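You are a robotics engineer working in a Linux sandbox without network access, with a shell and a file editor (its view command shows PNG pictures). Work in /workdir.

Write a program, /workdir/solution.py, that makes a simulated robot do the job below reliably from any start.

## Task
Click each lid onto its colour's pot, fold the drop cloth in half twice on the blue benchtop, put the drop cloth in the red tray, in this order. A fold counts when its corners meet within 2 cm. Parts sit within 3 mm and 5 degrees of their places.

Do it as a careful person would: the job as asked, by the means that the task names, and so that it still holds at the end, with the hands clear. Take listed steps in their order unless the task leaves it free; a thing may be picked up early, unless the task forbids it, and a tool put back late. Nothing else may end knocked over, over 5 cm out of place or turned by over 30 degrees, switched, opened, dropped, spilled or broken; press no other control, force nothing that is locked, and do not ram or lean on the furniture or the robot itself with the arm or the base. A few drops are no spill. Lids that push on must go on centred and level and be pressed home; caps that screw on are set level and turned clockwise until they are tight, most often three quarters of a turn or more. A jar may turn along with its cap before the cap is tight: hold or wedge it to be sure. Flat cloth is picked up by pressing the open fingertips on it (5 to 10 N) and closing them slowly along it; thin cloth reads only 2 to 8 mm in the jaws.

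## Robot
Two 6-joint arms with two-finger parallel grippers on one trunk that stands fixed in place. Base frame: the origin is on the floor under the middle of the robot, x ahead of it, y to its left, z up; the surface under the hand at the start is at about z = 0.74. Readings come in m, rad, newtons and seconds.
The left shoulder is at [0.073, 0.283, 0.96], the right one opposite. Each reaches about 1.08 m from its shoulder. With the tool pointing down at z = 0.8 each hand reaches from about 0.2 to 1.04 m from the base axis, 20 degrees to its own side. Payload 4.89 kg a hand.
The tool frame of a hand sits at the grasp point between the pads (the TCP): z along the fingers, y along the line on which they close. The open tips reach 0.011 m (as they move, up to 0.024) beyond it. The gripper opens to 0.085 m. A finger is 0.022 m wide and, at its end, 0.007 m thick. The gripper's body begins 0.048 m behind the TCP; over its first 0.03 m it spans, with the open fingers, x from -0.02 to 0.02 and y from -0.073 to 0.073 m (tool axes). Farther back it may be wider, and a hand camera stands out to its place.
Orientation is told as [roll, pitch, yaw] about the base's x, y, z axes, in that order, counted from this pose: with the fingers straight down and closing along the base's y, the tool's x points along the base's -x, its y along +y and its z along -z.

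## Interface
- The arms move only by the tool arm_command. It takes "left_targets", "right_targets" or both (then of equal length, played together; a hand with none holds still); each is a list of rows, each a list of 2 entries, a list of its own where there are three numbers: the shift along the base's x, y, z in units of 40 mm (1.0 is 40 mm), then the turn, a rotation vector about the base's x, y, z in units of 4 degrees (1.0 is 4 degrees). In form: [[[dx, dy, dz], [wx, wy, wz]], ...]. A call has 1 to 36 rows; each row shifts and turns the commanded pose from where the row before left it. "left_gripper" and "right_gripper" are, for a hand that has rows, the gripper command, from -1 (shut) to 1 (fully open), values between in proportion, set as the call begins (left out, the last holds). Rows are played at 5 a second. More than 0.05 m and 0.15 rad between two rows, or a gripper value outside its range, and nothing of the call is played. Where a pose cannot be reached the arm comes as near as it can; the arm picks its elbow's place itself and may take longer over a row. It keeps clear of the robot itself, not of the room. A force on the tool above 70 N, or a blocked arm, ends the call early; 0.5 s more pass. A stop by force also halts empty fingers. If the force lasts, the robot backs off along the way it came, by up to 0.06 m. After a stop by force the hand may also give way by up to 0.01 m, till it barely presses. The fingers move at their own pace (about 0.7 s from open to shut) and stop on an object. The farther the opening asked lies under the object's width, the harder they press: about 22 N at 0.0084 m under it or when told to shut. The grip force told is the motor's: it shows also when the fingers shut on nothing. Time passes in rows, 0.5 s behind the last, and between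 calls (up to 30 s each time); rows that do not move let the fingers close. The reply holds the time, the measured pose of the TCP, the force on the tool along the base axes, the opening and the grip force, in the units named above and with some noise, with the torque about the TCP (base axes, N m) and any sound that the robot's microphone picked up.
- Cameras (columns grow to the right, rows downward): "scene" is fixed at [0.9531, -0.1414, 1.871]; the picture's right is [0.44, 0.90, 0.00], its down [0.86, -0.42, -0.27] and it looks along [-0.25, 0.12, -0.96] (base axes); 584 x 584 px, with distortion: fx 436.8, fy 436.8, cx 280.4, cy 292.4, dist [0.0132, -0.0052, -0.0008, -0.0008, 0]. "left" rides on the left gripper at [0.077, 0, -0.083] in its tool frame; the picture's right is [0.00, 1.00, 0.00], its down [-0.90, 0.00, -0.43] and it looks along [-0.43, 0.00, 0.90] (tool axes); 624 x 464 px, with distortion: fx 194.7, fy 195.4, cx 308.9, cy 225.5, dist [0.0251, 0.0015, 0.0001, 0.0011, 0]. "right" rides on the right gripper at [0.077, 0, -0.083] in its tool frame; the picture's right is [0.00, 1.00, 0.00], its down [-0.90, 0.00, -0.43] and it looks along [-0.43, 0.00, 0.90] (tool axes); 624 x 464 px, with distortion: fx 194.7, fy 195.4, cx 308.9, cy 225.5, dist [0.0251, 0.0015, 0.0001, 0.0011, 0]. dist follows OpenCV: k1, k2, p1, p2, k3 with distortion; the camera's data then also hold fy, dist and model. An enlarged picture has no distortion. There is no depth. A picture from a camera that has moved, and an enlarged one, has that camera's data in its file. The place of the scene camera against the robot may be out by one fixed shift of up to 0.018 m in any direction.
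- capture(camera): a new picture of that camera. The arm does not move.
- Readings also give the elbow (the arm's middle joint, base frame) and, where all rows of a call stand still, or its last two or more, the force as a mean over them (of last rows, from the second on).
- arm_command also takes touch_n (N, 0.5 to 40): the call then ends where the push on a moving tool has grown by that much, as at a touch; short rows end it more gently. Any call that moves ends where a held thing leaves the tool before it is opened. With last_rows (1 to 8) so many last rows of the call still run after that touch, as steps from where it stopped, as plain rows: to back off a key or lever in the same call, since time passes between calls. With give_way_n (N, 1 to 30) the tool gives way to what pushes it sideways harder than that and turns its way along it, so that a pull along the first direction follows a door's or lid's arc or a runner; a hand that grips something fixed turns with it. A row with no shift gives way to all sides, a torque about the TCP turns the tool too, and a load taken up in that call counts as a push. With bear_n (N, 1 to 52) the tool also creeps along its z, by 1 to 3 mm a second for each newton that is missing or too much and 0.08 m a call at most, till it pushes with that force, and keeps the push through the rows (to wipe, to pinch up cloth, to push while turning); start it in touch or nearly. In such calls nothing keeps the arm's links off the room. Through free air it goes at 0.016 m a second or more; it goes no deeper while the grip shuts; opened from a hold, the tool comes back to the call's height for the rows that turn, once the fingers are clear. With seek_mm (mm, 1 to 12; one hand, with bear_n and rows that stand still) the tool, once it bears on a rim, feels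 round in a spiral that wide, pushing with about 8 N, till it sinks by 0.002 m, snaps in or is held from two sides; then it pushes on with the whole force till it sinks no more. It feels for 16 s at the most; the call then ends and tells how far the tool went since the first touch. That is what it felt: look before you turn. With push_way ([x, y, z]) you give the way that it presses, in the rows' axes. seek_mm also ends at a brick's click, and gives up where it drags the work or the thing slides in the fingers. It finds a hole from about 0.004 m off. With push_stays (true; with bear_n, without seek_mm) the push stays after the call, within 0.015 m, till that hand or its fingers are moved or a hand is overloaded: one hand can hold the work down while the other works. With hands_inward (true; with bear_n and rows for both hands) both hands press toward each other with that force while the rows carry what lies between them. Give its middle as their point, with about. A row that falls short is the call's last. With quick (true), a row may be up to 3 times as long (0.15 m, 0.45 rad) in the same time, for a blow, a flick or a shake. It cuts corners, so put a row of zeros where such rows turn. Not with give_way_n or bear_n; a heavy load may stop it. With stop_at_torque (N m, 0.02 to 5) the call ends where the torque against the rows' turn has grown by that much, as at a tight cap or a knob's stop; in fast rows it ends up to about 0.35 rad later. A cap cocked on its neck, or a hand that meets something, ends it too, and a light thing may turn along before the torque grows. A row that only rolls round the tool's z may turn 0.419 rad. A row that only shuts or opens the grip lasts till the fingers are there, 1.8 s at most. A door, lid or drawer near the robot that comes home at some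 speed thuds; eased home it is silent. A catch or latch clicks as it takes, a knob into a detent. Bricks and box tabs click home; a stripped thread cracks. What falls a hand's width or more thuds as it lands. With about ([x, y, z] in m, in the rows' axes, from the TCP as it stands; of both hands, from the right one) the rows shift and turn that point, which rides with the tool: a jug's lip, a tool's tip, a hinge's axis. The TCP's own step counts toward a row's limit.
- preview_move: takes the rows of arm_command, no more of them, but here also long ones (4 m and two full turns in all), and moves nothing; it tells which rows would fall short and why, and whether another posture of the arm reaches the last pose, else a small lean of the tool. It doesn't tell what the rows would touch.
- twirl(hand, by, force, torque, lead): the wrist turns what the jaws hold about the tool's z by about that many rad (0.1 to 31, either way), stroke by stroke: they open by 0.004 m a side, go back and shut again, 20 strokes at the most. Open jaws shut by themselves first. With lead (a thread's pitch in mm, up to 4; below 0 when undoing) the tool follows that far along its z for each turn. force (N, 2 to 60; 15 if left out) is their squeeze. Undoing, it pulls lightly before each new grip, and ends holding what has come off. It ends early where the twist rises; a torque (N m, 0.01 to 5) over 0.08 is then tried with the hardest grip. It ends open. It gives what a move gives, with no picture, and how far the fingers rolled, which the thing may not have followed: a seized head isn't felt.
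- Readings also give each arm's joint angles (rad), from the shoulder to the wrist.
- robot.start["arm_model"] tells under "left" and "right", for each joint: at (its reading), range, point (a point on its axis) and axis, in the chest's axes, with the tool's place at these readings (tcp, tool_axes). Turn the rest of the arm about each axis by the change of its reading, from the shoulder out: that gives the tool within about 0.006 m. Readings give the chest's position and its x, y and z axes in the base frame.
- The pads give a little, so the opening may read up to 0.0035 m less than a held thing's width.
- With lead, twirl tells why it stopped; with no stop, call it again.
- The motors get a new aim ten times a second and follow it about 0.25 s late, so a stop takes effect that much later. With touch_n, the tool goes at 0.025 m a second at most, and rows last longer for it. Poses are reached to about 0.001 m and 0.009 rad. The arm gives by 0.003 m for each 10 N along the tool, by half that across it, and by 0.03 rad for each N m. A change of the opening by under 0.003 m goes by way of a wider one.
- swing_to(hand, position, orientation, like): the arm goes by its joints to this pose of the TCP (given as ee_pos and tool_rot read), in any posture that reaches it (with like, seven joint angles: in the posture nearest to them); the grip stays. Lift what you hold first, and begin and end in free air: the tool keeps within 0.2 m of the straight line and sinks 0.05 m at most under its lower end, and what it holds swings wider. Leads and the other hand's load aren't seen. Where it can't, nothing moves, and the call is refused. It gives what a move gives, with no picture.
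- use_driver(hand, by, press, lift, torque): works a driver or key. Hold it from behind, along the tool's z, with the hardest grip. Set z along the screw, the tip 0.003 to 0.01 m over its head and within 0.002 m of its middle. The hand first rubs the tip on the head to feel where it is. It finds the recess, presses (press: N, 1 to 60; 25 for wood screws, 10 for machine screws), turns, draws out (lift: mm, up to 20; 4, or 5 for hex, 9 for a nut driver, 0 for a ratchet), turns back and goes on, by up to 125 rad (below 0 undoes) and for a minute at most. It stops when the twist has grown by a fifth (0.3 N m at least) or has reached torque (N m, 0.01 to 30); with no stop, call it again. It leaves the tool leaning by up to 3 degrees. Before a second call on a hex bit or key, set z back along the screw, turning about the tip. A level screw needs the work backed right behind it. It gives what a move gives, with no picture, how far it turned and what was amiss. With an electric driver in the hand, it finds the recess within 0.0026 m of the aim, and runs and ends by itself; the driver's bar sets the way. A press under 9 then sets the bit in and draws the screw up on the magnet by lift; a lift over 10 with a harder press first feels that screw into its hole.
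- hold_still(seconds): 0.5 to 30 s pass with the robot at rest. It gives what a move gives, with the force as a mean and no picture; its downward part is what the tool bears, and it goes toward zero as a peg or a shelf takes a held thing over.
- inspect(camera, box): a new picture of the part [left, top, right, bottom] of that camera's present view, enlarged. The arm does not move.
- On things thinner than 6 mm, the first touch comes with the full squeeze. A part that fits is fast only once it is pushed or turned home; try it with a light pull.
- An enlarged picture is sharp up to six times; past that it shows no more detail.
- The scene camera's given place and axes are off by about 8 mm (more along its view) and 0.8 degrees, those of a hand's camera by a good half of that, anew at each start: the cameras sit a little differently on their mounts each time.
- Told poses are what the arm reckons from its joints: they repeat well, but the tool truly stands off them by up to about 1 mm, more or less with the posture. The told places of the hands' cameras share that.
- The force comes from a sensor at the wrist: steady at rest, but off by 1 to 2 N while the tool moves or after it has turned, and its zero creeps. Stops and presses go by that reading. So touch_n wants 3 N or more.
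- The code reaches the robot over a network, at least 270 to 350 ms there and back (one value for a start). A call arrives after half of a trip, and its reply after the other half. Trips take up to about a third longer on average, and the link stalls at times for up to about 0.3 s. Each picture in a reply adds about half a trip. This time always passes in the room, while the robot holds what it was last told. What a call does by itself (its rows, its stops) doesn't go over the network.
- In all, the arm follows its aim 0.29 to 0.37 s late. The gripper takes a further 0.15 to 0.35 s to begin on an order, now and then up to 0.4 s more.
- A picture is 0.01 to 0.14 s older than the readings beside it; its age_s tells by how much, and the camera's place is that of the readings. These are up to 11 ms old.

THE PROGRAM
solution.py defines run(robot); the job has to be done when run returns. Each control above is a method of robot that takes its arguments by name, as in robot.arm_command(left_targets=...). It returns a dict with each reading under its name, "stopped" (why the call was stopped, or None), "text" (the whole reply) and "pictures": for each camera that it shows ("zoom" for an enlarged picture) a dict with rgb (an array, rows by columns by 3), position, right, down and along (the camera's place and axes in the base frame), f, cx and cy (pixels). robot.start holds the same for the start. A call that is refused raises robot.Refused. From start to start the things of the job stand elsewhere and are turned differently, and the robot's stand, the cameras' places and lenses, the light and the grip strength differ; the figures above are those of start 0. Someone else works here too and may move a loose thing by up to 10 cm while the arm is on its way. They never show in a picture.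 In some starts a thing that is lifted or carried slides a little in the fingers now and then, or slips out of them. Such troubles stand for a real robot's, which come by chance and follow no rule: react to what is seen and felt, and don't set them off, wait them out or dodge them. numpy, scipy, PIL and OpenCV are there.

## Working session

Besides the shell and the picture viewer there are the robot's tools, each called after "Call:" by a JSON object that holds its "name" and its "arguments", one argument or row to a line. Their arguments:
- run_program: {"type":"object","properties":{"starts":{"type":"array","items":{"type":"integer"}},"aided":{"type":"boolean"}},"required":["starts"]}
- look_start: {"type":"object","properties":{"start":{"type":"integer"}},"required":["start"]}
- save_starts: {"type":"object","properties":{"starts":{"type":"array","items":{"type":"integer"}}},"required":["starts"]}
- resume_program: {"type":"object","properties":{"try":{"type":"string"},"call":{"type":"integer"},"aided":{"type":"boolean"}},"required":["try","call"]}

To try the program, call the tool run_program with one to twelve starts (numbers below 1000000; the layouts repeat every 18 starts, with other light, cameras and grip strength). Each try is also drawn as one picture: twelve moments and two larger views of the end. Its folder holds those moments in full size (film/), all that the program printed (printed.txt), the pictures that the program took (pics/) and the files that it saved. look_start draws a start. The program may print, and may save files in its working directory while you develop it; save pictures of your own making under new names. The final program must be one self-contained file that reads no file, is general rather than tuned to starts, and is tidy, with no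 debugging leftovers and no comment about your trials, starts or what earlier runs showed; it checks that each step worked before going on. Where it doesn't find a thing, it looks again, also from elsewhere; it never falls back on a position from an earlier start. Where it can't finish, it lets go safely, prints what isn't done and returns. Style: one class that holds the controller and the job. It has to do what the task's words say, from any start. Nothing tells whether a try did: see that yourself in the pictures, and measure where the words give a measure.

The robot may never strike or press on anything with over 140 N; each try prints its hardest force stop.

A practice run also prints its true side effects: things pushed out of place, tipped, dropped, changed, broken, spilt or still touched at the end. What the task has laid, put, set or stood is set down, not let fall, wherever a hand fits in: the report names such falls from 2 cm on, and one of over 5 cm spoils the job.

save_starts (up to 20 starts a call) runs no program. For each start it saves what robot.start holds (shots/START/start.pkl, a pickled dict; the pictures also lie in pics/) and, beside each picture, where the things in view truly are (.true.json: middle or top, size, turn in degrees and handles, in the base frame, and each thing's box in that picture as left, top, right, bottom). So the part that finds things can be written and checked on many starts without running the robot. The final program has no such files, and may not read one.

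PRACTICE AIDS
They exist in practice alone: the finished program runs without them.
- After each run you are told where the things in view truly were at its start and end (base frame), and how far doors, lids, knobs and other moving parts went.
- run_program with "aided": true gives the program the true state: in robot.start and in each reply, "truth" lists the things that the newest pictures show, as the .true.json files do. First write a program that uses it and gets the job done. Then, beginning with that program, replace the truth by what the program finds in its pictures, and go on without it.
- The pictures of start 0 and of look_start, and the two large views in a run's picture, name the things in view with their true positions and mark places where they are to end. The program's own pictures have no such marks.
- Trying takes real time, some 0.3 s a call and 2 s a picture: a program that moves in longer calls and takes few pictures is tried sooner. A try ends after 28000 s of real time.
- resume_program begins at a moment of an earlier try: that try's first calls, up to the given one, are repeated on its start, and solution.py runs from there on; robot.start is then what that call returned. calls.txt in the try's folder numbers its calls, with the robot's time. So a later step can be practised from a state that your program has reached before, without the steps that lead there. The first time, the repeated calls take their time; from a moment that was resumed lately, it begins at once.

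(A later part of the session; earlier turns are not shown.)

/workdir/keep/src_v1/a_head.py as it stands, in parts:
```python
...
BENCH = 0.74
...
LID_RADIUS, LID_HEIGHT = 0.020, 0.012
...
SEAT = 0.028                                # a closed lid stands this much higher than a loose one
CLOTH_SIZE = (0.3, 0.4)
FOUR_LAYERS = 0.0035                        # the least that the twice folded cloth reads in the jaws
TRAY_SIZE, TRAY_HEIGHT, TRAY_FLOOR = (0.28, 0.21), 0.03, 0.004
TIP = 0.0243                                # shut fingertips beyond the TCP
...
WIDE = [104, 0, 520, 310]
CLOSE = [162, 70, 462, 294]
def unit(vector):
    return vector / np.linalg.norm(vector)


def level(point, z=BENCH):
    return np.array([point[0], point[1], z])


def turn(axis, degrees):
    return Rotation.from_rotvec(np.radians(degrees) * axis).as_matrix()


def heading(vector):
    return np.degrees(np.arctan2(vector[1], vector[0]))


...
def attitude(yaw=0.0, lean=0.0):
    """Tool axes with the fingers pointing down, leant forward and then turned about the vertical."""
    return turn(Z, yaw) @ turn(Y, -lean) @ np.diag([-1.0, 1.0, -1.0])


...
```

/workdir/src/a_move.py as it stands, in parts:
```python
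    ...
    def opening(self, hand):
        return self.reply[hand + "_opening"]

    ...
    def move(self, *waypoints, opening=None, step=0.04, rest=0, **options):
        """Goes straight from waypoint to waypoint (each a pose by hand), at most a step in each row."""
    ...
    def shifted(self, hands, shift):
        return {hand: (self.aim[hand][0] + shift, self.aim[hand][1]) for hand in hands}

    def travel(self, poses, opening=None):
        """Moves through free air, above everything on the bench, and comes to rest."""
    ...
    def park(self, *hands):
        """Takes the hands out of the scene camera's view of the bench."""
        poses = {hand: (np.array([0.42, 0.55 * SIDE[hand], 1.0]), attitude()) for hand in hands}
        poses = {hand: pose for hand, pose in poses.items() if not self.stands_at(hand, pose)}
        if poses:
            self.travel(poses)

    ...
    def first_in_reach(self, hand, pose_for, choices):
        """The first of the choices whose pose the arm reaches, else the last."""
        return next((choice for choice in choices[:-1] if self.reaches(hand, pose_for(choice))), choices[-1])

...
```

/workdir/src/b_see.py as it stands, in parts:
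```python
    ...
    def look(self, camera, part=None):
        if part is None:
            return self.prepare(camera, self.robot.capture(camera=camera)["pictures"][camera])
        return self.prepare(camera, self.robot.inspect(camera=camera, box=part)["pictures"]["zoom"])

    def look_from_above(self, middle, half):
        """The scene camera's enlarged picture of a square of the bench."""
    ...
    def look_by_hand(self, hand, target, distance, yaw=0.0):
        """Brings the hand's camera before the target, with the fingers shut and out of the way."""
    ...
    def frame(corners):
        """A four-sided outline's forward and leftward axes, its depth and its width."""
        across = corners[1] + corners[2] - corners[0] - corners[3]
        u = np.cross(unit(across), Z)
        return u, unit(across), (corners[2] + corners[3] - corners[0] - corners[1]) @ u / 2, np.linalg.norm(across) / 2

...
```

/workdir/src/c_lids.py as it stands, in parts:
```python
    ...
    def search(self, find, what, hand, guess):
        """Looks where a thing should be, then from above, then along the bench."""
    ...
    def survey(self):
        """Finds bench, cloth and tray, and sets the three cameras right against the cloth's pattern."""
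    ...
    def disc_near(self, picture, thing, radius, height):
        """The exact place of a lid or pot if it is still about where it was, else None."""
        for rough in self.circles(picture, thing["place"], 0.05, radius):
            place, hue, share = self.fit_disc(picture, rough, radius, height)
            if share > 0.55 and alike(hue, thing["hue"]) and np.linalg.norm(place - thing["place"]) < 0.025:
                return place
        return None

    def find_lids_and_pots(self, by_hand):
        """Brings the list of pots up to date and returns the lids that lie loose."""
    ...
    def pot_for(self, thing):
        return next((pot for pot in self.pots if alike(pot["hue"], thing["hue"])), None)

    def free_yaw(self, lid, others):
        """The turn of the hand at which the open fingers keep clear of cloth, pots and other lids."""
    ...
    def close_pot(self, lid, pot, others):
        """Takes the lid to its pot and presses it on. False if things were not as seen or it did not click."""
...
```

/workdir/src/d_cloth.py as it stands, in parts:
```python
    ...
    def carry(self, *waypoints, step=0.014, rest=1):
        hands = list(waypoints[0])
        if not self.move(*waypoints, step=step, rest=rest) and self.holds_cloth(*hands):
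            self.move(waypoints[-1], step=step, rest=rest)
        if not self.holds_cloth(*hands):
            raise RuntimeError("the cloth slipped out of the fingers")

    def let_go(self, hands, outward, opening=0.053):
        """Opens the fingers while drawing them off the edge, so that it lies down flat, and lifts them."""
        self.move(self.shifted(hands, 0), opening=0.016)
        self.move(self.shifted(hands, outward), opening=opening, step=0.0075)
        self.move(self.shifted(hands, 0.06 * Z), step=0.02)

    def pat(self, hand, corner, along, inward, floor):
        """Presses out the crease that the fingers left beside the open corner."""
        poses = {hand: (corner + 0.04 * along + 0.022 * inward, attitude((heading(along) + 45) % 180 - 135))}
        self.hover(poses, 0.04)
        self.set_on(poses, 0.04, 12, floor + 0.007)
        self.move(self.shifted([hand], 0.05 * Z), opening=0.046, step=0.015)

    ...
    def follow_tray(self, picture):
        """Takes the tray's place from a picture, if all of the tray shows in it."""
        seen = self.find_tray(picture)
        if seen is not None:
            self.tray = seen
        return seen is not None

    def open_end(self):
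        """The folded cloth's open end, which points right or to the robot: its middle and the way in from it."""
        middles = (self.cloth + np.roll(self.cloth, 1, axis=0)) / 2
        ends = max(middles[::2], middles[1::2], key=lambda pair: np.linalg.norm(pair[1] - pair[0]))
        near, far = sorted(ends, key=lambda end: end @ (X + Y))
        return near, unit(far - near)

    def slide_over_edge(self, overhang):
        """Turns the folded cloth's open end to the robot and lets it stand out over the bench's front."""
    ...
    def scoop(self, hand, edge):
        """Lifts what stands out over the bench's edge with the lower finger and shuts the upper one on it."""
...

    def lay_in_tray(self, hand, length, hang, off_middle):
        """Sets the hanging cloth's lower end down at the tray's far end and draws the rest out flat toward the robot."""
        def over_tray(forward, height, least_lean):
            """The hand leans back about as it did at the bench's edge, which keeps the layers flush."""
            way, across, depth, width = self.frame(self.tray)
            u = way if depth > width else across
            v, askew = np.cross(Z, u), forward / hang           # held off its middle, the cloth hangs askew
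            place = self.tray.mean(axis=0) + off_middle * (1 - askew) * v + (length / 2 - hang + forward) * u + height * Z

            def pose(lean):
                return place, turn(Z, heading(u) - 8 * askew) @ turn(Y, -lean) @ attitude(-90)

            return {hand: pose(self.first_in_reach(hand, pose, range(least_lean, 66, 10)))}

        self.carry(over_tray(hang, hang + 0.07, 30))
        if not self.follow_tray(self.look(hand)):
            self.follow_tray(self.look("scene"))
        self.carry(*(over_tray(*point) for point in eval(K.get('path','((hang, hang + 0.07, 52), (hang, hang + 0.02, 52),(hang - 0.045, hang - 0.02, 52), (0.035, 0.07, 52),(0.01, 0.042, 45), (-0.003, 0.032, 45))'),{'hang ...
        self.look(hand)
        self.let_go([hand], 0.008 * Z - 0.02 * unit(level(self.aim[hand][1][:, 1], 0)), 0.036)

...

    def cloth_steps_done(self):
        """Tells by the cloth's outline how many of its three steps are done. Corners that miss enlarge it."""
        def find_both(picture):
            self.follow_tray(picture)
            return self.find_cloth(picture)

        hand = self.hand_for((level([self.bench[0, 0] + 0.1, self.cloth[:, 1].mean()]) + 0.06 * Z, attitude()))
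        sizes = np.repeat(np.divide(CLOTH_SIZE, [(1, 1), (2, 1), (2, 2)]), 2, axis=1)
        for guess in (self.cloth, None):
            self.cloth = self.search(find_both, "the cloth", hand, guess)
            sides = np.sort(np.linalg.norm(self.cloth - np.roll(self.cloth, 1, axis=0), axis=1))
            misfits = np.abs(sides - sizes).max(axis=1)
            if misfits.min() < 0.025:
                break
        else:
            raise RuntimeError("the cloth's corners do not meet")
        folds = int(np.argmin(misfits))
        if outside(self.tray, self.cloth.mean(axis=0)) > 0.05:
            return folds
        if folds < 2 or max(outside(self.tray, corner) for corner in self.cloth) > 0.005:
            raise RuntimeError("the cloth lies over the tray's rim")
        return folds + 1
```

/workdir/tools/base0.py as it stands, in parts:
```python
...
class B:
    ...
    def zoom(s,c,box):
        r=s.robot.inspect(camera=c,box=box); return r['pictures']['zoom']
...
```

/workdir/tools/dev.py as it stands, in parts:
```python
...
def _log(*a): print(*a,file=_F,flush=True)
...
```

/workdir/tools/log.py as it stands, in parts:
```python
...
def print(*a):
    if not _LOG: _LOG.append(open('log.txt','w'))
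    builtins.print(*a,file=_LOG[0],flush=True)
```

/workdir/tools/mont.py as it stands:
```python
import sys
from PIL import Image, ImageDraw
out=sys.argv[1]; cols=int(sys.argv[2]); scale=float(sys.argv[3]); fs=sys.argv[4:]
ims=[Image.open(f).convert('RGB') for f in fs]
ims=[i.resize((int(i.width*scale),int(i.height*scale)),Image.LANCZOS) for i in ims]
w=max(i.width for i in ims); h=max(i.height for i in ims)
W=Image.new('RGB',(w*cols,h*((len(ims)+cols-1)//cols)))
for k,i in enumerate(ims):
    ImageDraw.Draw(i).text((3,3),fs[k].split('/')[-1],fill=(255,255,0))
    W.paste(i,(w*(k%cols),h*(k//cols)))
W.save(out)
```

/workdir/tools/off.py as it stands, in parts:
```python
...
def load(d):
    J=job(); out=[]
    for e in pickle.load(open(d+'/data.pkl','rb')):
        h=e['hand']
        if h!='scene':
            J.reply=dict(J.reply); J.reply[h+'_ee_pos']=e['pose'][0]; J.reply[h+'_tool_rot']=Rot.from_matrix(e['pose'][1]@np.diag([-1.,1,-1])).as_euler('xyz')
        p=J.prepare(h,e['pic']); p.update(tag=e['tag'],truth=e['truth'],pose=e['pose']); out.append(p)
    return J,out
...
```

```bash
cd /workdir && ./py tools/mont.py /tmp/m.png 4 0.65 $(for n in 034 039 128 138 139 174 181 184; do ls runs/041_start1011/pics/${n}_zoom.png; done); sed -n 98,112p runs/041_start1011/calls.txt | tr '\n' ';'
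```

```text
98 178.1 s arm_command;99 181.6 s arm_command;100 183.2 s arm_command;101 184.6 s arm_command;102 184.9 s preview_move;103 188.3 s arm_command;104 188.6 s inspect;105 190.2 s arm_command;106 192.8 s arm_command;107 194.5 s arm_command;108 197.4 s arm_command;109 199.1 s arm_command;110 200.6 s arm_command;111 204.8 s arm_command;112 205.1 s inspect;
```

View /tmp/m.png

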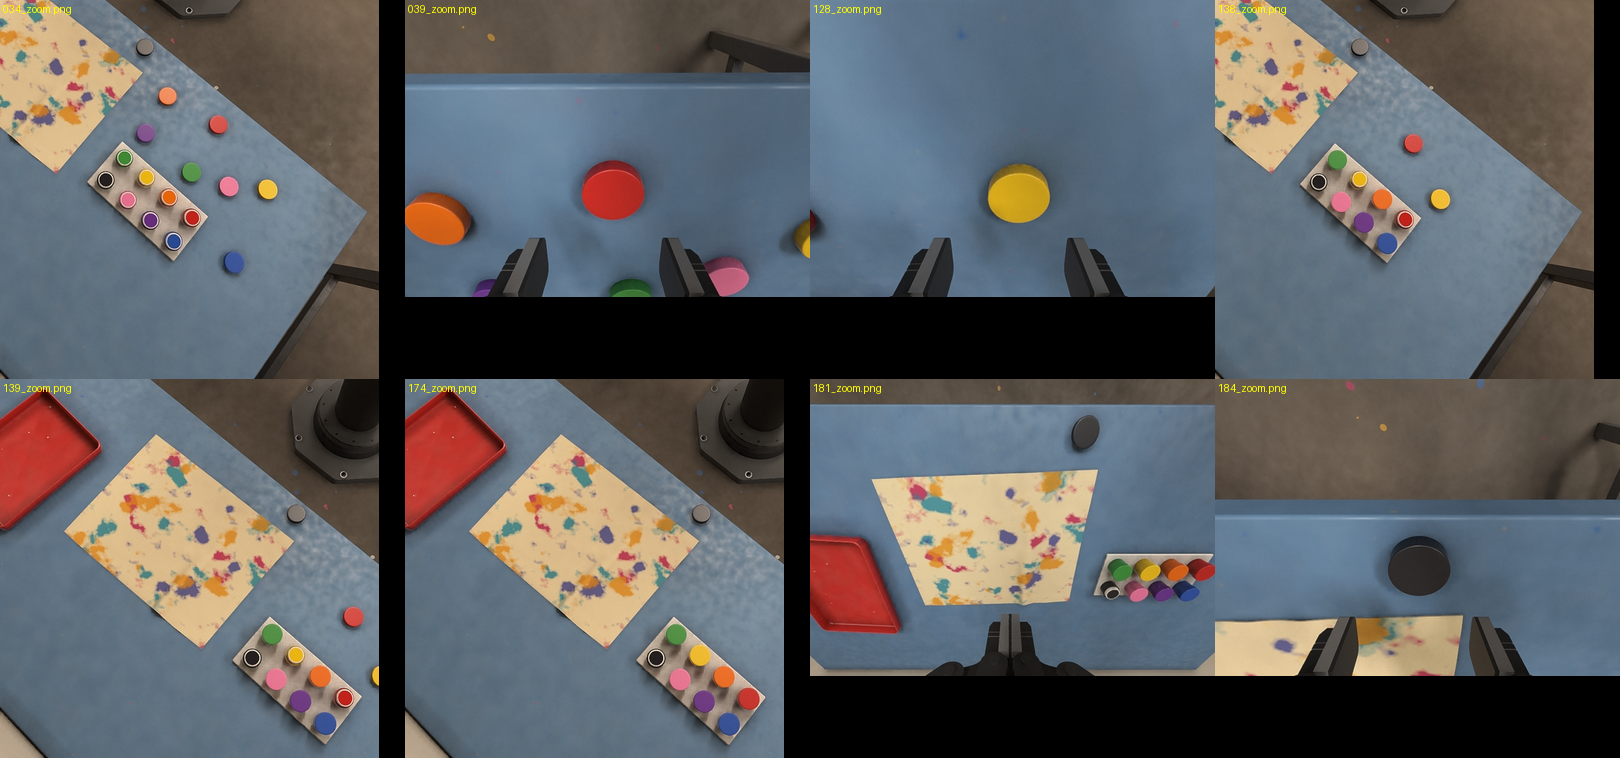

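```bash
cd /workdir && for r in 039_start236 039_start239 038_start241; do echo == $r; grep -m1 -B7 "close_pot False" runs/$r/log.txt | cut -c1-170; done; ./py - <<'E'
import glob,json
for s in (1000,1005,1006,1007,1008,1009):
    out=[]
    for p in sorted(glob.glob(f'runs/041_start{s}/pics/*zoom.json'))[9:]:
        j=json.load(open(p)); pos=j.get('position')
        if pos[2]<0.92 or pos[2]>1.5: out.append('%s:%s'%(p.split('/')[-1][:3],'S' if pos[2]>1.5 else '%.2f,%.2f'%tuple(pos[:2])))
    print(s,' '.join(out))
E
```

```text
== 039_start236
31 51.6  l n17 [0.6271, 0.0985, 0.8225] F[-0.6, 0.6, -0.2] g0 op 0.0537 
32 inspect left 
=> disc_near [0.6292, 0.0953, 0.752] ERR [1.2, 0.3]
33 53.5  l n2 [0.6245, 0.0961, 0.7964] F[-0.2, 0.3, -0.1] g0 op 0.0537 
34 56.0 {'touch_n': 8} l n8 [0.6247, 0.0963, 0.7667] F[-0.3, -0.5, 0.2] g0 op 0.0537 
35 57.8  l n1 [0.6247, 0.0963, 0.7668] F[-0.3, -0.4, -0.1] g0 op 0.0249 
36 59.3  l n1 [0.6247, 0.0963, 0.7667] F[-0.1, -0.3, -0.2] g0 op 0.0537 
=> close_pot False 
== 039_start239
83 147.5  l n9 [0.6381, 0.4171, 0.8224] F[0.2, 0.1, -0.4] g0 op 0.0544 
84 inspect left 
=> disc_near [0.6426, 0.4236, 0.752] ERR [-0.4, 0.6]
85 149.2  l n2 [0.6374, 0.4238, 0.7965] F[-0.4, -0.5, 0.1] g0 op 0.0544 
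86 151.8 {'touch_n': 8} l n8 [0.6375, 0.424, 0.7667] F[-0.6, -0.3, 0.3] g0 op 0.0544 
87 153.5  l n1 [0.6374, 0.424, 0.7668] F[-0.6, -0.9, 0.4] g0 op 0.0245 
88 155.2  l n1 [0.6374, 0.424, 0.7668] F[-0.6, -1.0, 0.3] g0 op 0.0544 
=> close_pot False 
== 038_start241
80 148.6  l n1 [0.9889, 0.3566, 0.7951] F[0.1, -0.5, -0.3] g0 op 0.0486 
81 150.0  l n2 [0.9888, 0.3565, 0.8214] F[-0.6, 0.1, 0.4] g0 op 0.0486 
=> close_pot True 
=> free_yaw 0 
83 152.8  l n7 [0.8407, 0.3784, 0.8226] F[0.0, -0.3, -0.1] g0 op 0.0541 
84 inspect left 
=> disc_near None 
=> close_pot False 
1000 039:0.75,0.26 045:0.87,0.42 056:0.71,0.27 062:0.87,0.36 073:0.75,0.44 079:0.87,0.24 090:0.86,0.52 099:0.64,0.51 106:0.92,0.30 116:0.76,0.35 122:0.92,0.24 132:0.67,0.43 138:0.87,0.30 148:0.60,0.19 154:0.92,0.36 162:S 163:S 168:0.86,0.61 173:0.92,0.42 182:S 183:S
1005 040:0.55,0.20 046:0.77,0.15 057:0.52,0.13 063:0.77,0.21 074:0.58,0.11 080:0.77,0.26 090:0.65,0.10 096:0.83,0.21 106:0.51,0.00 112:0.77,0.09 121:0.66,0.20 129:0.60,0.29 135:0.83,0.09 144:0.59,0.41 150:0.83,0.15 158:S 159:S 163:0.59,0.20 168:0.83,0.26 176:S 177:S
1006 039:0.57,0.05 045:0.77,0.15 056:0.65,0.17 064:0.51,0.21 071:0.77,0.21 081:0.65,0.07 087:0.83,0.22 097:0.55,0.14 103:0.82,0.28 112:0.75,0.38 118:0.77,0.10 128:0.57,0.40 134:0.83,0.16 143:0.67,0.34 149:0.83,0.10 157:S 158:S 161:0.62,0.21 167:0.76,0.27 175:S 176:S
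1007 038:0.57,0.27 044:0.77,0.32 054:0.60,0.40 060:0.77,0.38 071:0.61,0.20 077:0.83,0.26 087:0.51,0.24 090:0.59,0.33 097:0.83,0.20 106:0.52,0.33 112:0.77,0.26 122:0.77,0.50 128:0.77,0.20 137:0.52,0.46 143:0.83,0.38 151:S 152:S 156:0.56,0.25 161:0.83,0.32 169:S 170:S
1008 038:0.60,0.30 041:0.60,0.37 047:0.77,0.26 058:0.72,0.48 064:0.77,0.38 074:0.65,0.22 080:0.83,0.32 090:0.50,0.19 097:0.83,0.26 106:0.54,0.46 113:0.77,0.20 122:0.51,0.30 128:0.83,0.20 138:0.65,0.26 143:0.83,0.38 152:S 153:S 156:0.67,0.32 162:0.77,0.32 170:S 171:S
1009 038:0.64,0.27 044:0.59,0.33 050:0.77,0.26 060:0.51,0.21 067:0.76,0.32 078:0.75,0.54 084:0.83,0.26 094:0.66,0.35 100:0.83,0.32 109:0.49,0.33 115:0.83,0.20 125:0.56,0.42 131:0.77,0.20 140:0.63,0.52 146:0.83,0.38 155:S 156:S 159:0.62,0.22 165:0.77,0.39 173:S 174:S
```

```bash
cd /workdir && echo "corner checks:"; grep -h "=> corner_stays" runs/*/log.txt | sort | uniq -c; grep -l "=> corner_stays False" runs/*/log.txt; echo; grep -l "=> fold_once" runs/*/log.txt | sed 's/.*start//; s/\/.*//' | sort -n | uniq | tr '\n' ' '
```

```text
corner checks:
     61 => corner_stays True 

1 2 6 9 19 20 37 205 208 211 216 220 228 234 235 236 237 238 239 240 241 242 243 244 245 246 247 248 249 250 251 
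```

```bash
cd /workdir && python3 - <<'E'
p='src/d_cloth.py'; s=open(p).read()
old=s[s.index('    def lay_in_tray(self'):s.index('    def cloth_steps_done')]
new='''    def lay_in_tray(self, hand, hang, off_middle):
        """Sets the hanging cloth's lower end down at the tray's far end and draws the rest out flat toward the robot."""
        def over_tray(forward, height, least_lean):
            """The hand leans back about as it did at the bench's edge, which keeps the layers flush."""
            way, across, depth, width = self.frame(self.tray)
            u = way if depth > width else across
            v, askew = np.cross(Z, u), forward / hang           # held off its middle, the cloth hangs askew
            place = (self.tray.mean(axis=0) + off_middle * (1 - askew) * v
                     + (FOLDED_LENGTH / 2 - hang + forward) * u + height * Z)

            def pose(lean):
                return place, turn(Z, heading(u) - 8 * askew) @ turn(Y, -lean) @ attitude(-90)

            return {hand: pose(self.first_in_reach(hand, pose, range(least_lean, 66, 10)))}

        self.carry(over_tray(hang, hang + 0.07, 30))
        if not self.follow_tray(self.look(hand)):
            self.follow_tray(self.look("scene"))
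        self.carry(*(over_tray(*point) for point in ((hang + 0.015, hang + 0.07, 52), (hang + 0.015, hang + 0.02, 52),
                                                     (hang - 0.03, hang - 0.02, 52), (0.03, 0.075, 52),
                                                     (0.011, 0.042, 45), (0.001, 0.032, 45))))
        self.let_go([hand], 0.008 * Z - 0.02 * unit(level(self.aim[hand][1][:, 1], 0)), 0.036)

    def put_in_tray(self, attempt):
        """Lifts the folded cloth by its open end and lays it down lengthwise in the tray."""
        hand, overhang, from_corner = "right", 0.02, 0.05
        self.slide_over_edge(overhang)
        self.park("left")
        self.scoop(hand, level([self.bench[0, 0], self.cloth[1, 1] - from_corner]))
        if self.opening(hand) < (FOUR_LAYERS if attempt < 2 else 0.001):
            self.move(self.shifted([hand], 0), opening=0.03)
            self.move(self.shifted([hand], -0.06 * X), step=0.01)
            return
        (start, axes), hang = self.aim[hand], FOLDED_LENGTH - overhang - 0.005
        self.carry({hand: (start + 0.02 * X + 0.045 * Z, turn(Y, 14) @ axes)},
                   {hand: (start + 0.08 * X + (hang + 0.05) * Z, turn(Y, -30) @ attitude(-90))})
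        self.lay_in_tray(hand, hang, FOLDED_BREADTH / 2 - from_corner)
        self.cloth = self.search(self.find_cloth, "the cloth", hand, self.tray)
        end, inward = self.open_end()
        self.pat(hand, end + FOLDED_BREADTH / 2 * np.cross(Z, inward), np.cross(inward, Z), inward, TRAY_FLOOR)

'''
open(p,'w').write(s.replace(old,new))
p='src/a_head.py'; s=open(p).read()
s=s.replace('CLOTH_SIZE = (0.3, 0.4)\n','CLOTH_SIZE = (0.3, 0.4)\nFOLDED_BREADTH, FOLDED_LENGTH = 0.152, 0.2\n')
open(p,'w').write(s)
E
cat > tools/x5.py <<'E'

def _main(J):
    J.survey(); lids=J.find_lids_and_pots(False); hand='left'
    rng=np.random.default_rng(int(1e4*abs(lids[0]['place'][1])))
    for _ in range(int(rng.integers(0,5))):
        lid=lids.pop(0); J.close_pot(lid,J.pot_for(lid),lids)
    P=np.array([p['place'] for p in J.pots]); c=P.mean(axis=0)
    for k in (-1,0,1):
        lid=lids.pop(0); yaw=J.free_yaw(lid,lids); lean=12
        at=lambda place,rise,yaw=0.:{hand:(level(place,BENCH+.0005+.011*np.sin(np.radians(lean))+rise),attitude(yaw,lean))}
        J.travel(at(lid['place'],.056,yaw),.054)
        home=J.disc_near(J.look(hand,CLOSE),lid,LID_RADIUS,LID_HEIGHT)
        if home is None: continue
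        J.move(at(home,.03,yaw),at(home,0,yaw),step=.01,rest=1); J.move(at(home,0,yaw),opening=.025)
        spot=c+[rng.uniform(-.07,.045),.085*k+rng.uniform(-.02,.02),0]
        J.move(at(home,.046,yaw),at(spot,.046),step=.03,rest=1)
        J.move(J.shifted([hand],0),opening=.049); J.move(J.shifted([hand],.035*Z),step=.02)
        J.look(hand,WIDE)
        t=min((t for n,t in _T.items() if n.endswith('lid') and abs(t['centre'][2]-.774)>.0005),key=lambda t:np.linalg.norm((t['centre']-spot)[:2]))
        _log('DROP',np.round(1000*(spot-c)[:2]),np.round(1000*(t['centre']-level(c))),{k:v for k,v in t.items() if k not in('box','centre')})
    J.park('left'); J.look_from_above(c,.15); J.look_by_hand('left',c,.2)
    pickle.dump({k:getattr(J,k) for k in J.__dict__ if k not in('robot','reply','aim')},open('drop.pkl','wb'))
E
./mk tools/dev.py tools/x5.py
```

```text
972 solution.py
```

Call:
{"name": "run_program", "arguments": {
  "starts": [235,242,243,246,247,251],
  "aided": true
}}

```text
start 235: the program ran to its end; ended at 147 s after 85 calls; force stops 0; side effects: none; picture: runs/047_start235/film.png
truly, at the start (base frame, m): red pot lid middle [0.741, 0.264, 0.746], turned 4.0 degrees; orange pot lid middle [0.611, 0.209, 0.746], turned -29.0 degrees; yellow pot lid middle [0.692, 0.331, 0.746], turned -31.0 degrees; green pot lid middle [0.667, 0.42, 0.746], turned -95.0 degrees; blue pot lid middle [0.74, 0.511, 0.746], turned -67.0 degrees; purple pot lid middle [0.765, 0.349, 0.746], turned -170.0 degrees; pink pot lid middle [0.822, 0.455, 0.746], turned 171.0 degrees; black pot lid middle [0.596, 0.325, 0.746], turned -121.0 degrees; drop cloth middle [0.79, -0.09, 0.741], its own corners [[0.638, 0.107, 0.741], [0.643, -0.29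, 0.741], [0.94, -0.283, 0.741], [0.935, 0.105, 0.741]], 100% lying open; blue benchtop top [0.935, -0.05, 0.74], turned 0.0 degrees; cloth tray top [0.901, -0.447, 0.744], turned -88.0 degrees; paint pot set middle [0.865, 0.285, 0.758], turned -90.0 degrees
truly, at the end (base frame, m): red pot lid middle [0.836, 0.374, 0.774], turned 4.0 degrees; orange pot lid middle [0.87, 0.186, 0.766], turned -143.0 degrees; yellow pot lid middle [0.836, 0.254, 0.774], turned -31.0 degrees; green pot lid middle [0.667, 0.42, 0.746], turned -95.0 degrees; blue pot lid middle [0.74, 0.511, 0.746], turned -67.0 degrees; purple pot lid middle [0.828, 0.347, 0.766], turned -174.0 degrees; pink pot lid middle [0.852, 0.292, 0.766], turned 139.0 degrees; black pot lid middle [0.596, 0.325, 0.746], turned -121.0 degrees; drop cloth middle [0.79, -0.09, 0.741], its own corners [[0.638, 0.107, 0.741], [0.643, -0.29, 0.741], [0.94, -0.283, 0.741], [0.935, 0.105, 0.741]], 100% lying open; blue benchtop top [0.935, -0.05, 0.74], turned 0.0 degrees; cloth tray top [0.901, -0.447, 0.744], turned -88.0 degrees; paint pot set middle [0.866, 0.284, 0.758], turned -90.0 degrees

start 242: the program ran to its end; ended at 130 s after 71 calls; force stops 0; side effects: none; picture: runs/047_start242/film.png
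truly, at the start (base frame, m): red pot lid middle [0.75, 0.335, 0.746], turned 8.0 degrees; orange pot lid middle [0.667, 0.346, 0.746], turned 110.0 degrees; yellow pot lid middle [0.639, 0.487, 0.746], turned -50.0 degrees; green pot lid middle [0.744, 0.454, 0.746], turned 30.0 degrees; blue pot lid middle [0.719, 0.536, 0.746], turned 115.0 degrees; purple pot lid middle [0.684, 0.255, 0.746], turned 57.0 degrees; pink pot lid middle [0.924, 0.596, 0.746], turned 174.0 degrees; black pot lid middle [0.599, 0.23, 0.746], turned 4.0 degrees; drop cloth middle [0.764, 0.006, 0.741], its own corners [[0.602, 0.194, 0.741], [0.628, -0.202, 0.741], [0.925, -0.178, 0.741], [0.898, 0.208, 0.741]], 100% lying open; blue benchtop top [0.935, 0.05, 0.74], turned 0.0 degrees; cloth tray top [0.785, -0.374, 0.744], turned -104.0 degrees; paint pot set middle [0.865, 0.385, 0.758], turned -90.0 degrees
truly, at the end (base frame, m): red pot lid middle [0.823, 0.241, 0.746], turned -94.0 degrees; orange pot lid middle [0.835, 0.415, 0.774], turned 110.0 degrees; yellow pot lid middle [0.946, 0.407, 0.746], turned -22.0 degrees; green pot lid middle [0.864, 0.444, 0.752], turned -120.0 degrees; blue pot lid middle [0.719, 0.536, 0.746], turned 115.0 degrees; purple pot lid middle [0.684, 0.255, 0.746], turned 57.0 degrees; pink pot lid middle [0.924, 0.596, 0.746], turned 174.0 degrees; black pot lid middle [0.599, 0.23, 0.746], turned 4.0 degrees; drop cloth middle [0.764, 0.006, 0.741], its own corners [[0.602, 0.194, 0.741], [0.628, -0.202, 0.741], [0.925, -0.178, 0.741], [0.898, 0.208, 0.741]], 100% lying open; blue benchtop top [0.935, 0.05, 0.74], turned 0.0 degrees; cloth tray top [0.785, -0.374, 0.744], turned -104.0 degrees; paint pot set middle [0.865, 0.385, 0.758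], turned -90.0 degrees

start 243: the program ran to its end; ended at 202 s after 111 calls; force stops 0; side effects: none; picture: runs/047_start243/film.png
truly, at the start (base frame, m): red pot lid middle [0.739, 0.282, 0.746], turned 44.0 degrees; orange pot lid middle [0.662, 0.086, 0.746], turned -109.0 degrees; yellow pot lid middle [0.607, 0.192, 0.746], turned 15.0 degrees; green pot lid middle [0.834, 0.391, 0.746], turned 146.0 degrees; blue pot lid middle [0.638, 0.279, 0.746], turned -44.0 degrees; purple pot lid middle [0.764, 0.169, 0.746], turned 1.0 degrees; pink pot lid middle [0.751, 0.443, 0.746], turned 40.0 degrees; black pot lid middle [0.751, 0.08, 0.746], turned -91.0 degrees; drop cloth middle [0.82, -0.191, 0.741], its own corners [[0.651, -0.009, 0.741], [0.692, -0.404, 0.741], [0.987, -0.37, 0.741], [0.947, 0.016, 0.741]], 100% lying open; blue benchtop top [0.935, -0.15, 0.74], turned 0.0 degrees; cloth tray top [0.876, -0.541, 0.744], turned -86.0 degrees; paint pot set middle [0.865, 0.185, 0.758], turned -90.0 degrees
truly, at the end (base frame, m): red pot lid middle [0.835, 0.275, 0.774], turned 44.0 degrees; orange pot lid middle [0.835, 0.215, 0.774], turned -108.0 degrees; yellow pot lid middle [0.607, 0.192, 0.746], turned 15.0 degrees; green pot lid middle [0.775, 0.143, 0.746], turned -90.0 degrees; blue pot lid middle [0.874, 0.183, 0.766], turned 0.0 degrees; purple pot lid middle [0.895, 0.215, 0.774], turned 1.0 degrees; pink pot lid middle [0.866, 0.244, 0.752], turned 72.0 degrees; black pot lid middle [0.895, 0.095, 0.774], turned -91.0 degrees; drop cloth middle [0.82, -0.191, 0.741], its own corners [[0.651, -0.009, 0.741], [0.692, -0.404, 0.741], [0.987, -0.37, 0.741], [0.947, 0.016, 0.741]], 100% lying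 open; blue benchtop top [0.935, -0.15, 0.74], turned 0.0 degrees; cloth tray top [0.876, -0.541, 0.744], turned -86.0 degrees; paint pot set middle [0.865, 0.185, 0.758], turned -90.0 degrees

start 246: the program ran to its end; ended at 185 s after 97 calls; force stops 0; side effects: none; picture: runs/047_start246/film.png
truly, at the start (base frame, m): red pot lid middle [0.695, 0.322, 0.746], turned -108.0 degrees; orange pot lid middle [0.636, 0.142, 0.746], turned -159.0 degrees; yellow pot lid middle [0.665, 0.409, 0.746], turned -71.0 degrees; green pot lid middle [0.711, 0.251, 0.746], turned -22.0 degrees; blue pot lid middle [0.634, 0.214, 0.746], turned 66.0 degrees; purple pot lid middle [0.71, 0.105, 0.746], turned -48.0 degrees; pink pot lid middle [0.93, 0.445, 0.746], turned 13.0 degrees; black pot lid middle [0.63, 0.28, 0.746], turned -4.0 degrees; drop cloth middle [0.764, -0.133, 0.741], its own corners [[0.592, 0.047, 0.741], [0.639, -0.348, 0.741], [0.934, -0.309, 0.741], [0.887, 0.076, 0.741]], 100% lying open; blue benchtop top [0.935, -0.1, 0.74], turned 0.0 degrees; cloth tray top [0.875, -0.538, 0.744], turned -99.0 degrees; paint pot set middle [0.865, 0.235, 0.758], turned -90.0 degrees
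truly, at the end (base frame, m): red pot lid middle [0.835, 0.324, 0.774], turned -107.0 degrees; orange pot lid middle [0.636, 0.142, 0.746], turned -159.0 degrees; yellow pot lid middle [0.836, 0.204, 0.774], turned -71.0 degrees; green pot lid middle [0.75, 0.328, 0.746], turned -162.0 degrees; blue pot lid middle [0.793, 0.194, 0.749], turned -140.0 degrees; purple pot lid middle [0.71, 0.105, 0.746], turned -48.0 degrees; pink pot lid middle [0.858, 0.167, 0.765], turned -9.0 degrees; black pot lid middle [0.896, 0.145, 0.774], turned 35.0 degrees; drop cloth middle [0.764, -0.133, 0.741], its own corners [[0.592, 0.047, 0.741], [0.639, -0.348, 0.741], [0.934, -0.309, 0.741], [0.887, 0.076, 0.741]], 100% lying open; blue benchtop top [0.935, -0.1, 0.74], turned 0.0 degrees; cloth tray top [0.875, -0.538, 0.744], turned -99.0 degrees; paint pot set middle [0.866, 0.234, 0.758], turned -90.0 degrees

start 247: the program ran to its end; ended at 156 s after 84 calls; force stops 0; side effects: none; picture: runs/047_start247/film.png
truly, at the start (base frame, m): red pot lid middle [0.615, 0.26, 0.746], turned -79.0 degrees; orange pot lid middle [0.63, 0.364, 0.746], turned -10.0 degrees; yellow pot lid middle [0.632, 0.433, 0.746], turned 131.0 degrees; green pot lid middle [0.631, 0.529, 0.746], turned 51.0 degrees; blue pot lid middle [0.739, 0.294, 0.746], turned -99.0 degrees; purple pot lid middle [0.707, 0.2, 0.746], turned 118.0 degrees; pink pot lid middle [0.727, 0.376, 0.746], turned -140.0 degrees; black pot lid middle [0.775, 0.532, 0.746], turned 120.0 degrees; drop cloth middle [0.786, -0.043, 0.741], its own corners [[0.622, 0.144, 0.741], [0.652, -0.252, 0.741], [0.948, -0.227, 0.741], [0.919, 0.16, 0.741]], 100% lying open; blue benchtop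 top [0.935, 0.0, 0.74], turned 0.0 degrees; cloth tray top [0.896, -0.389, 0.744], turned -111.0 degrees; paint pot set middle [0.865, 0.335, 0.758], turned -90.0 degrees
truly, at the end (base frame, m): red pot lid middle [0.834, 0.424, 0.774], turned -79.0 degrees; orange pot lid middle [0.63, 0.364, 0.746], turned -10.0 degrees; yellow pot lid middle [0.632, 0.433, 0.746], turned 131.0 degrees; green pot lid middle [0.631, 0.529, 0.746], turned 51.0 degrees; blue pot lid middle [0.749, 0.313, 0.746], turned -103.0 degrees; purple pot lid middle [0.835, 0.193, 0.746], turned 96.0 degrees; pink pot lid middle [0.895, 0.304, 0.774], turned -140.0 degrees; black pot lid middle [0.759, 0.417, 0.746], turned -32.0 degrees; drop cloth middle [0.786, -0.043, 0.741], its own corners [[0.622, 0.144, 0.741], [0.652, -0.252, 0.741], [0.948, -0.227, 0.741], [0.919, 0.16, 0.741]], 100% lying open; blue benchtop top [0.935, 0.0, 0.74], turned 0.0 degrees; cloth tray top [0.896, -0.389, 0.744], turned -111.0 degrees; paint pot set middle [0.865, 0.334, 0.758], turned -90.0 degrees

start 251: the program ran to its end; ended at 103 s after 59 calls; force stops 0; side effects: none; picture: runs/047_start251/film.png
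truly, at the start (base frame, m): red pot lid middle [0.703, 0.392, 0.746], turned -44.0 degrees; orange pot lid middle [0.669, 0.252, 0.746], turned 4.0 degrees; yellow pot lid middle [0.617, 0.329, 0.746], turned 27.0 degrees; green pot lid middle [0.866, 0.49, 0.746], turned 170.0 degrees; blue pot lid middle [0.617, 0.458, 0.746], turned 9.0 degrees; purple pot lid middle [0.61, 0.232, 0.746], turned -93.0 degrees; pink pot lid middle [0.695, 0.148, 0.746], turned -22.0 degrees; black pot lid middle [0.688, 0.321, 0.746], turned 22.0 degrees; drop cloth middle [0.86, -0.08, 0.741], its own corners [[0.703, 0.113, 0.741], [0.718, -0.284, 0.741], [1.015, -0.269, 0.741], [1.0, 0.118, 0.741]], 100% lying open; blue benchtop top [0.935, -0.05, 0.74], turned 0.0 degrees; cloth tray top [0.788, -0.458, 0.744], turned -91.0 degrees; paint pot set middle [0.865, 0.285, 0.758], turned -90.0 degrees
truly, at the end (base frame, m): red pot lid middle [0.871, 0.364, 0.767], turned -85.0 degrees; orange pot lid middle [0.769, 0.208, 0.746], turned 149.0 degrees; yellow pot lid middle [0.769, 0.279, 0.746], turned 83.0 degrees; green pot lid middle [0.866, 0.49, 0.746], turned 170.0 degrees; blue pot lid middle [0.617, 0.458, 0.746], turned 9.0 degrees; purple pot lid middle [0.61, 0.232, 0.746], turned -93.0 degrees; pink pot lid middle [0.695, 0.148, 0.746], turned -22.0 degrees; black pot lid middle [0.688, 0.321, 0.746], turned 22.0 degrees; drop cloth middle [0.86, -0.08, 0.741], its own corners [[0.703, 0.113, 0.741], [0.718, -0.284, 0.741], [1.015, -0.269, 0.741], [1.0, 0.118, 0.741]], 100% lying open; blue benchtop top [0.935, -0.05, 0.74], turned 0.0 degrees; cloth tray top [0.788, -0.458, 0.744], turned -91.0 degrees; paint pot set middle [0.865, 0.285, 0.758], turned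 -90.0 degrees
```

```bash
cd /workdir && grep -h DROP runs/047_*/log.txt | cut -c1-200; ./py tools/mont.py /tmp/m.png 3 0.9 $(for d in runs/047_*; do ls $d/pics/*zoom.png | tail -1; done)
```

```text
DROP [-24. -89.] [  1. -97.  26.] {'name': 'orange pot lid', 'size': [0.04, 0.04, 0.012], 'yaw': -143.0, 'tilt': 117, 'foot_top_z': [0.743, 0.789]}
DROP [-29.  -5.] [-17.   9.  26.] {'name': 'pink pot lid', 'size': [0.04, 0.04, 0.012], 'yaw': 139.0, 'tilt': 120, 'foot_top_z': [0.744, 0.788]}
DROP [-33.  76.] [-41.  64.  26.] {'name': 'purple pot lid', 'size': [0.04, 0.04, 0.012], 'yaw': -174.0, 'tilt': 90, 'foot_top_z': [0.739, 0.793]}
DROP [  11. -102.] [ -46. -146.    6.] {'name': 'red pot lid', 'size': [0.04, 0.04, 0.012], 'yaw': -94.0, 'tilt': 180, 'foot_top_z': [0.74, 0.752]}
DROP [ 41. -17.] [77. 20.  6.] {'name': 'yellow pot lid', 'size': [0.04, 0.04, 0.012], 'yaw': -22.0, 'tilt': 180, 'foot_top_z': [0.74, 0.752]}
DROP [15. 77.] [-5. 57. 12.] {'name': 'green pot lid', 'size': [0.04, 0.04, 0.012], 'yaw': -120.0, 'tilt': 180, 'foot_top_z': [0.746, 0.758]}
DROP [-47. -82.] [-86. -42.   6.] {'name': 'green pot lid', 'size': [0.04, 0.04, 0.012], 'yaw': -90.0, 'tilt': 180, 'foot_top_z': [0.74, 0.752]}
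DROP [3. 6.] [13. -2. 26.] {'name': 'blue pot lid', 'size': [0.04, 0.04, 0.012], 'yaw': 0.0, 'tilt': 90, 'foot_top_z': [0.74, 0.792]}
DROP [-13.  68.] [ 5. 59. 12.] {'name': 'pink pot lid', 'size': [0.04, 0.04, 0.012], 'yaw': 72.0, 'tilt': 180, 'foot_top_z': [0.746, 0.758]}
DROP [ -4. -73.] [ -7. -71.  25.] {'name': 'pink pot lid', 'size': [0.04, 0.04, 0.012], 'yaw': -9.0, 'tilt': 51, 'foot_top_z': [0.739, 0.791]}
DROP [-40.   9.] [-72. -44.   9.] {'name': 'blue pot lid', 'size': [0.04, 0.04, 0.012], 'yaw': -140.0, 'tilt': 170, 'foot_top_z': [0.739, 0.76]}
DROP [-51.  87.] [-115.   90.    6.] {'name': 'green pot lid', 'size': [0.04, 0.04, 0.012], 'yaw': -162.0, 'tilt': 180, 'foot_top_z': [0.74, 0.752]}
DROP [  17. -104.] [ -31. -140.    6.] {'name': 'purple pot lid', 'size': [0.04, 0.04, 0.012], 'yaw': 96.0, 'tilt': 180, 'foot_top_z': [0.74, 0.752]}
DROP [-59.  -6.] [-117.  -20.    6.] {'name': 'blue pot lid', 'size': [0.04, 0.04, 0.012], 'yaw': -103.0, 'tilt': 180, 'foot_top_z': [0.74, 0.752]}
DROP [-62.  76.] [-107.   84.    6.] {'name': 'black pot lid', 'size': [0.04, 0.04, 0.012], 'yaw': -32.0, 'tilt': 180, 'foot_top_z': [0.74, 0.752]}
DROP [-36. -86.] [-94. -74.   6.] {'name': 'orange pot lid', 'size': [0.04, 0.04, 0.012], 'yaw': 149.0, 'tilt': 180, 'foot_top_z': [0.74, 0.752]}
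DROP [-49. -16.] [-94.  -3.   6.] {'name': 'yellow pot lid', 'size': [0.04, 0.04, 0.012], 'yaw': 83.0, 'tilt': 180, 'foot_top_z': [0.74, 0.752]}
DROP [-11.  90.] [ 8. 82. 27.] {'name': 'red pot lid', 'size': [0.04, 0.04, 0.012], 'yaw': -85.0, 'tilt': 108, 'foot_top_z': [0.74, 0.793]}
```

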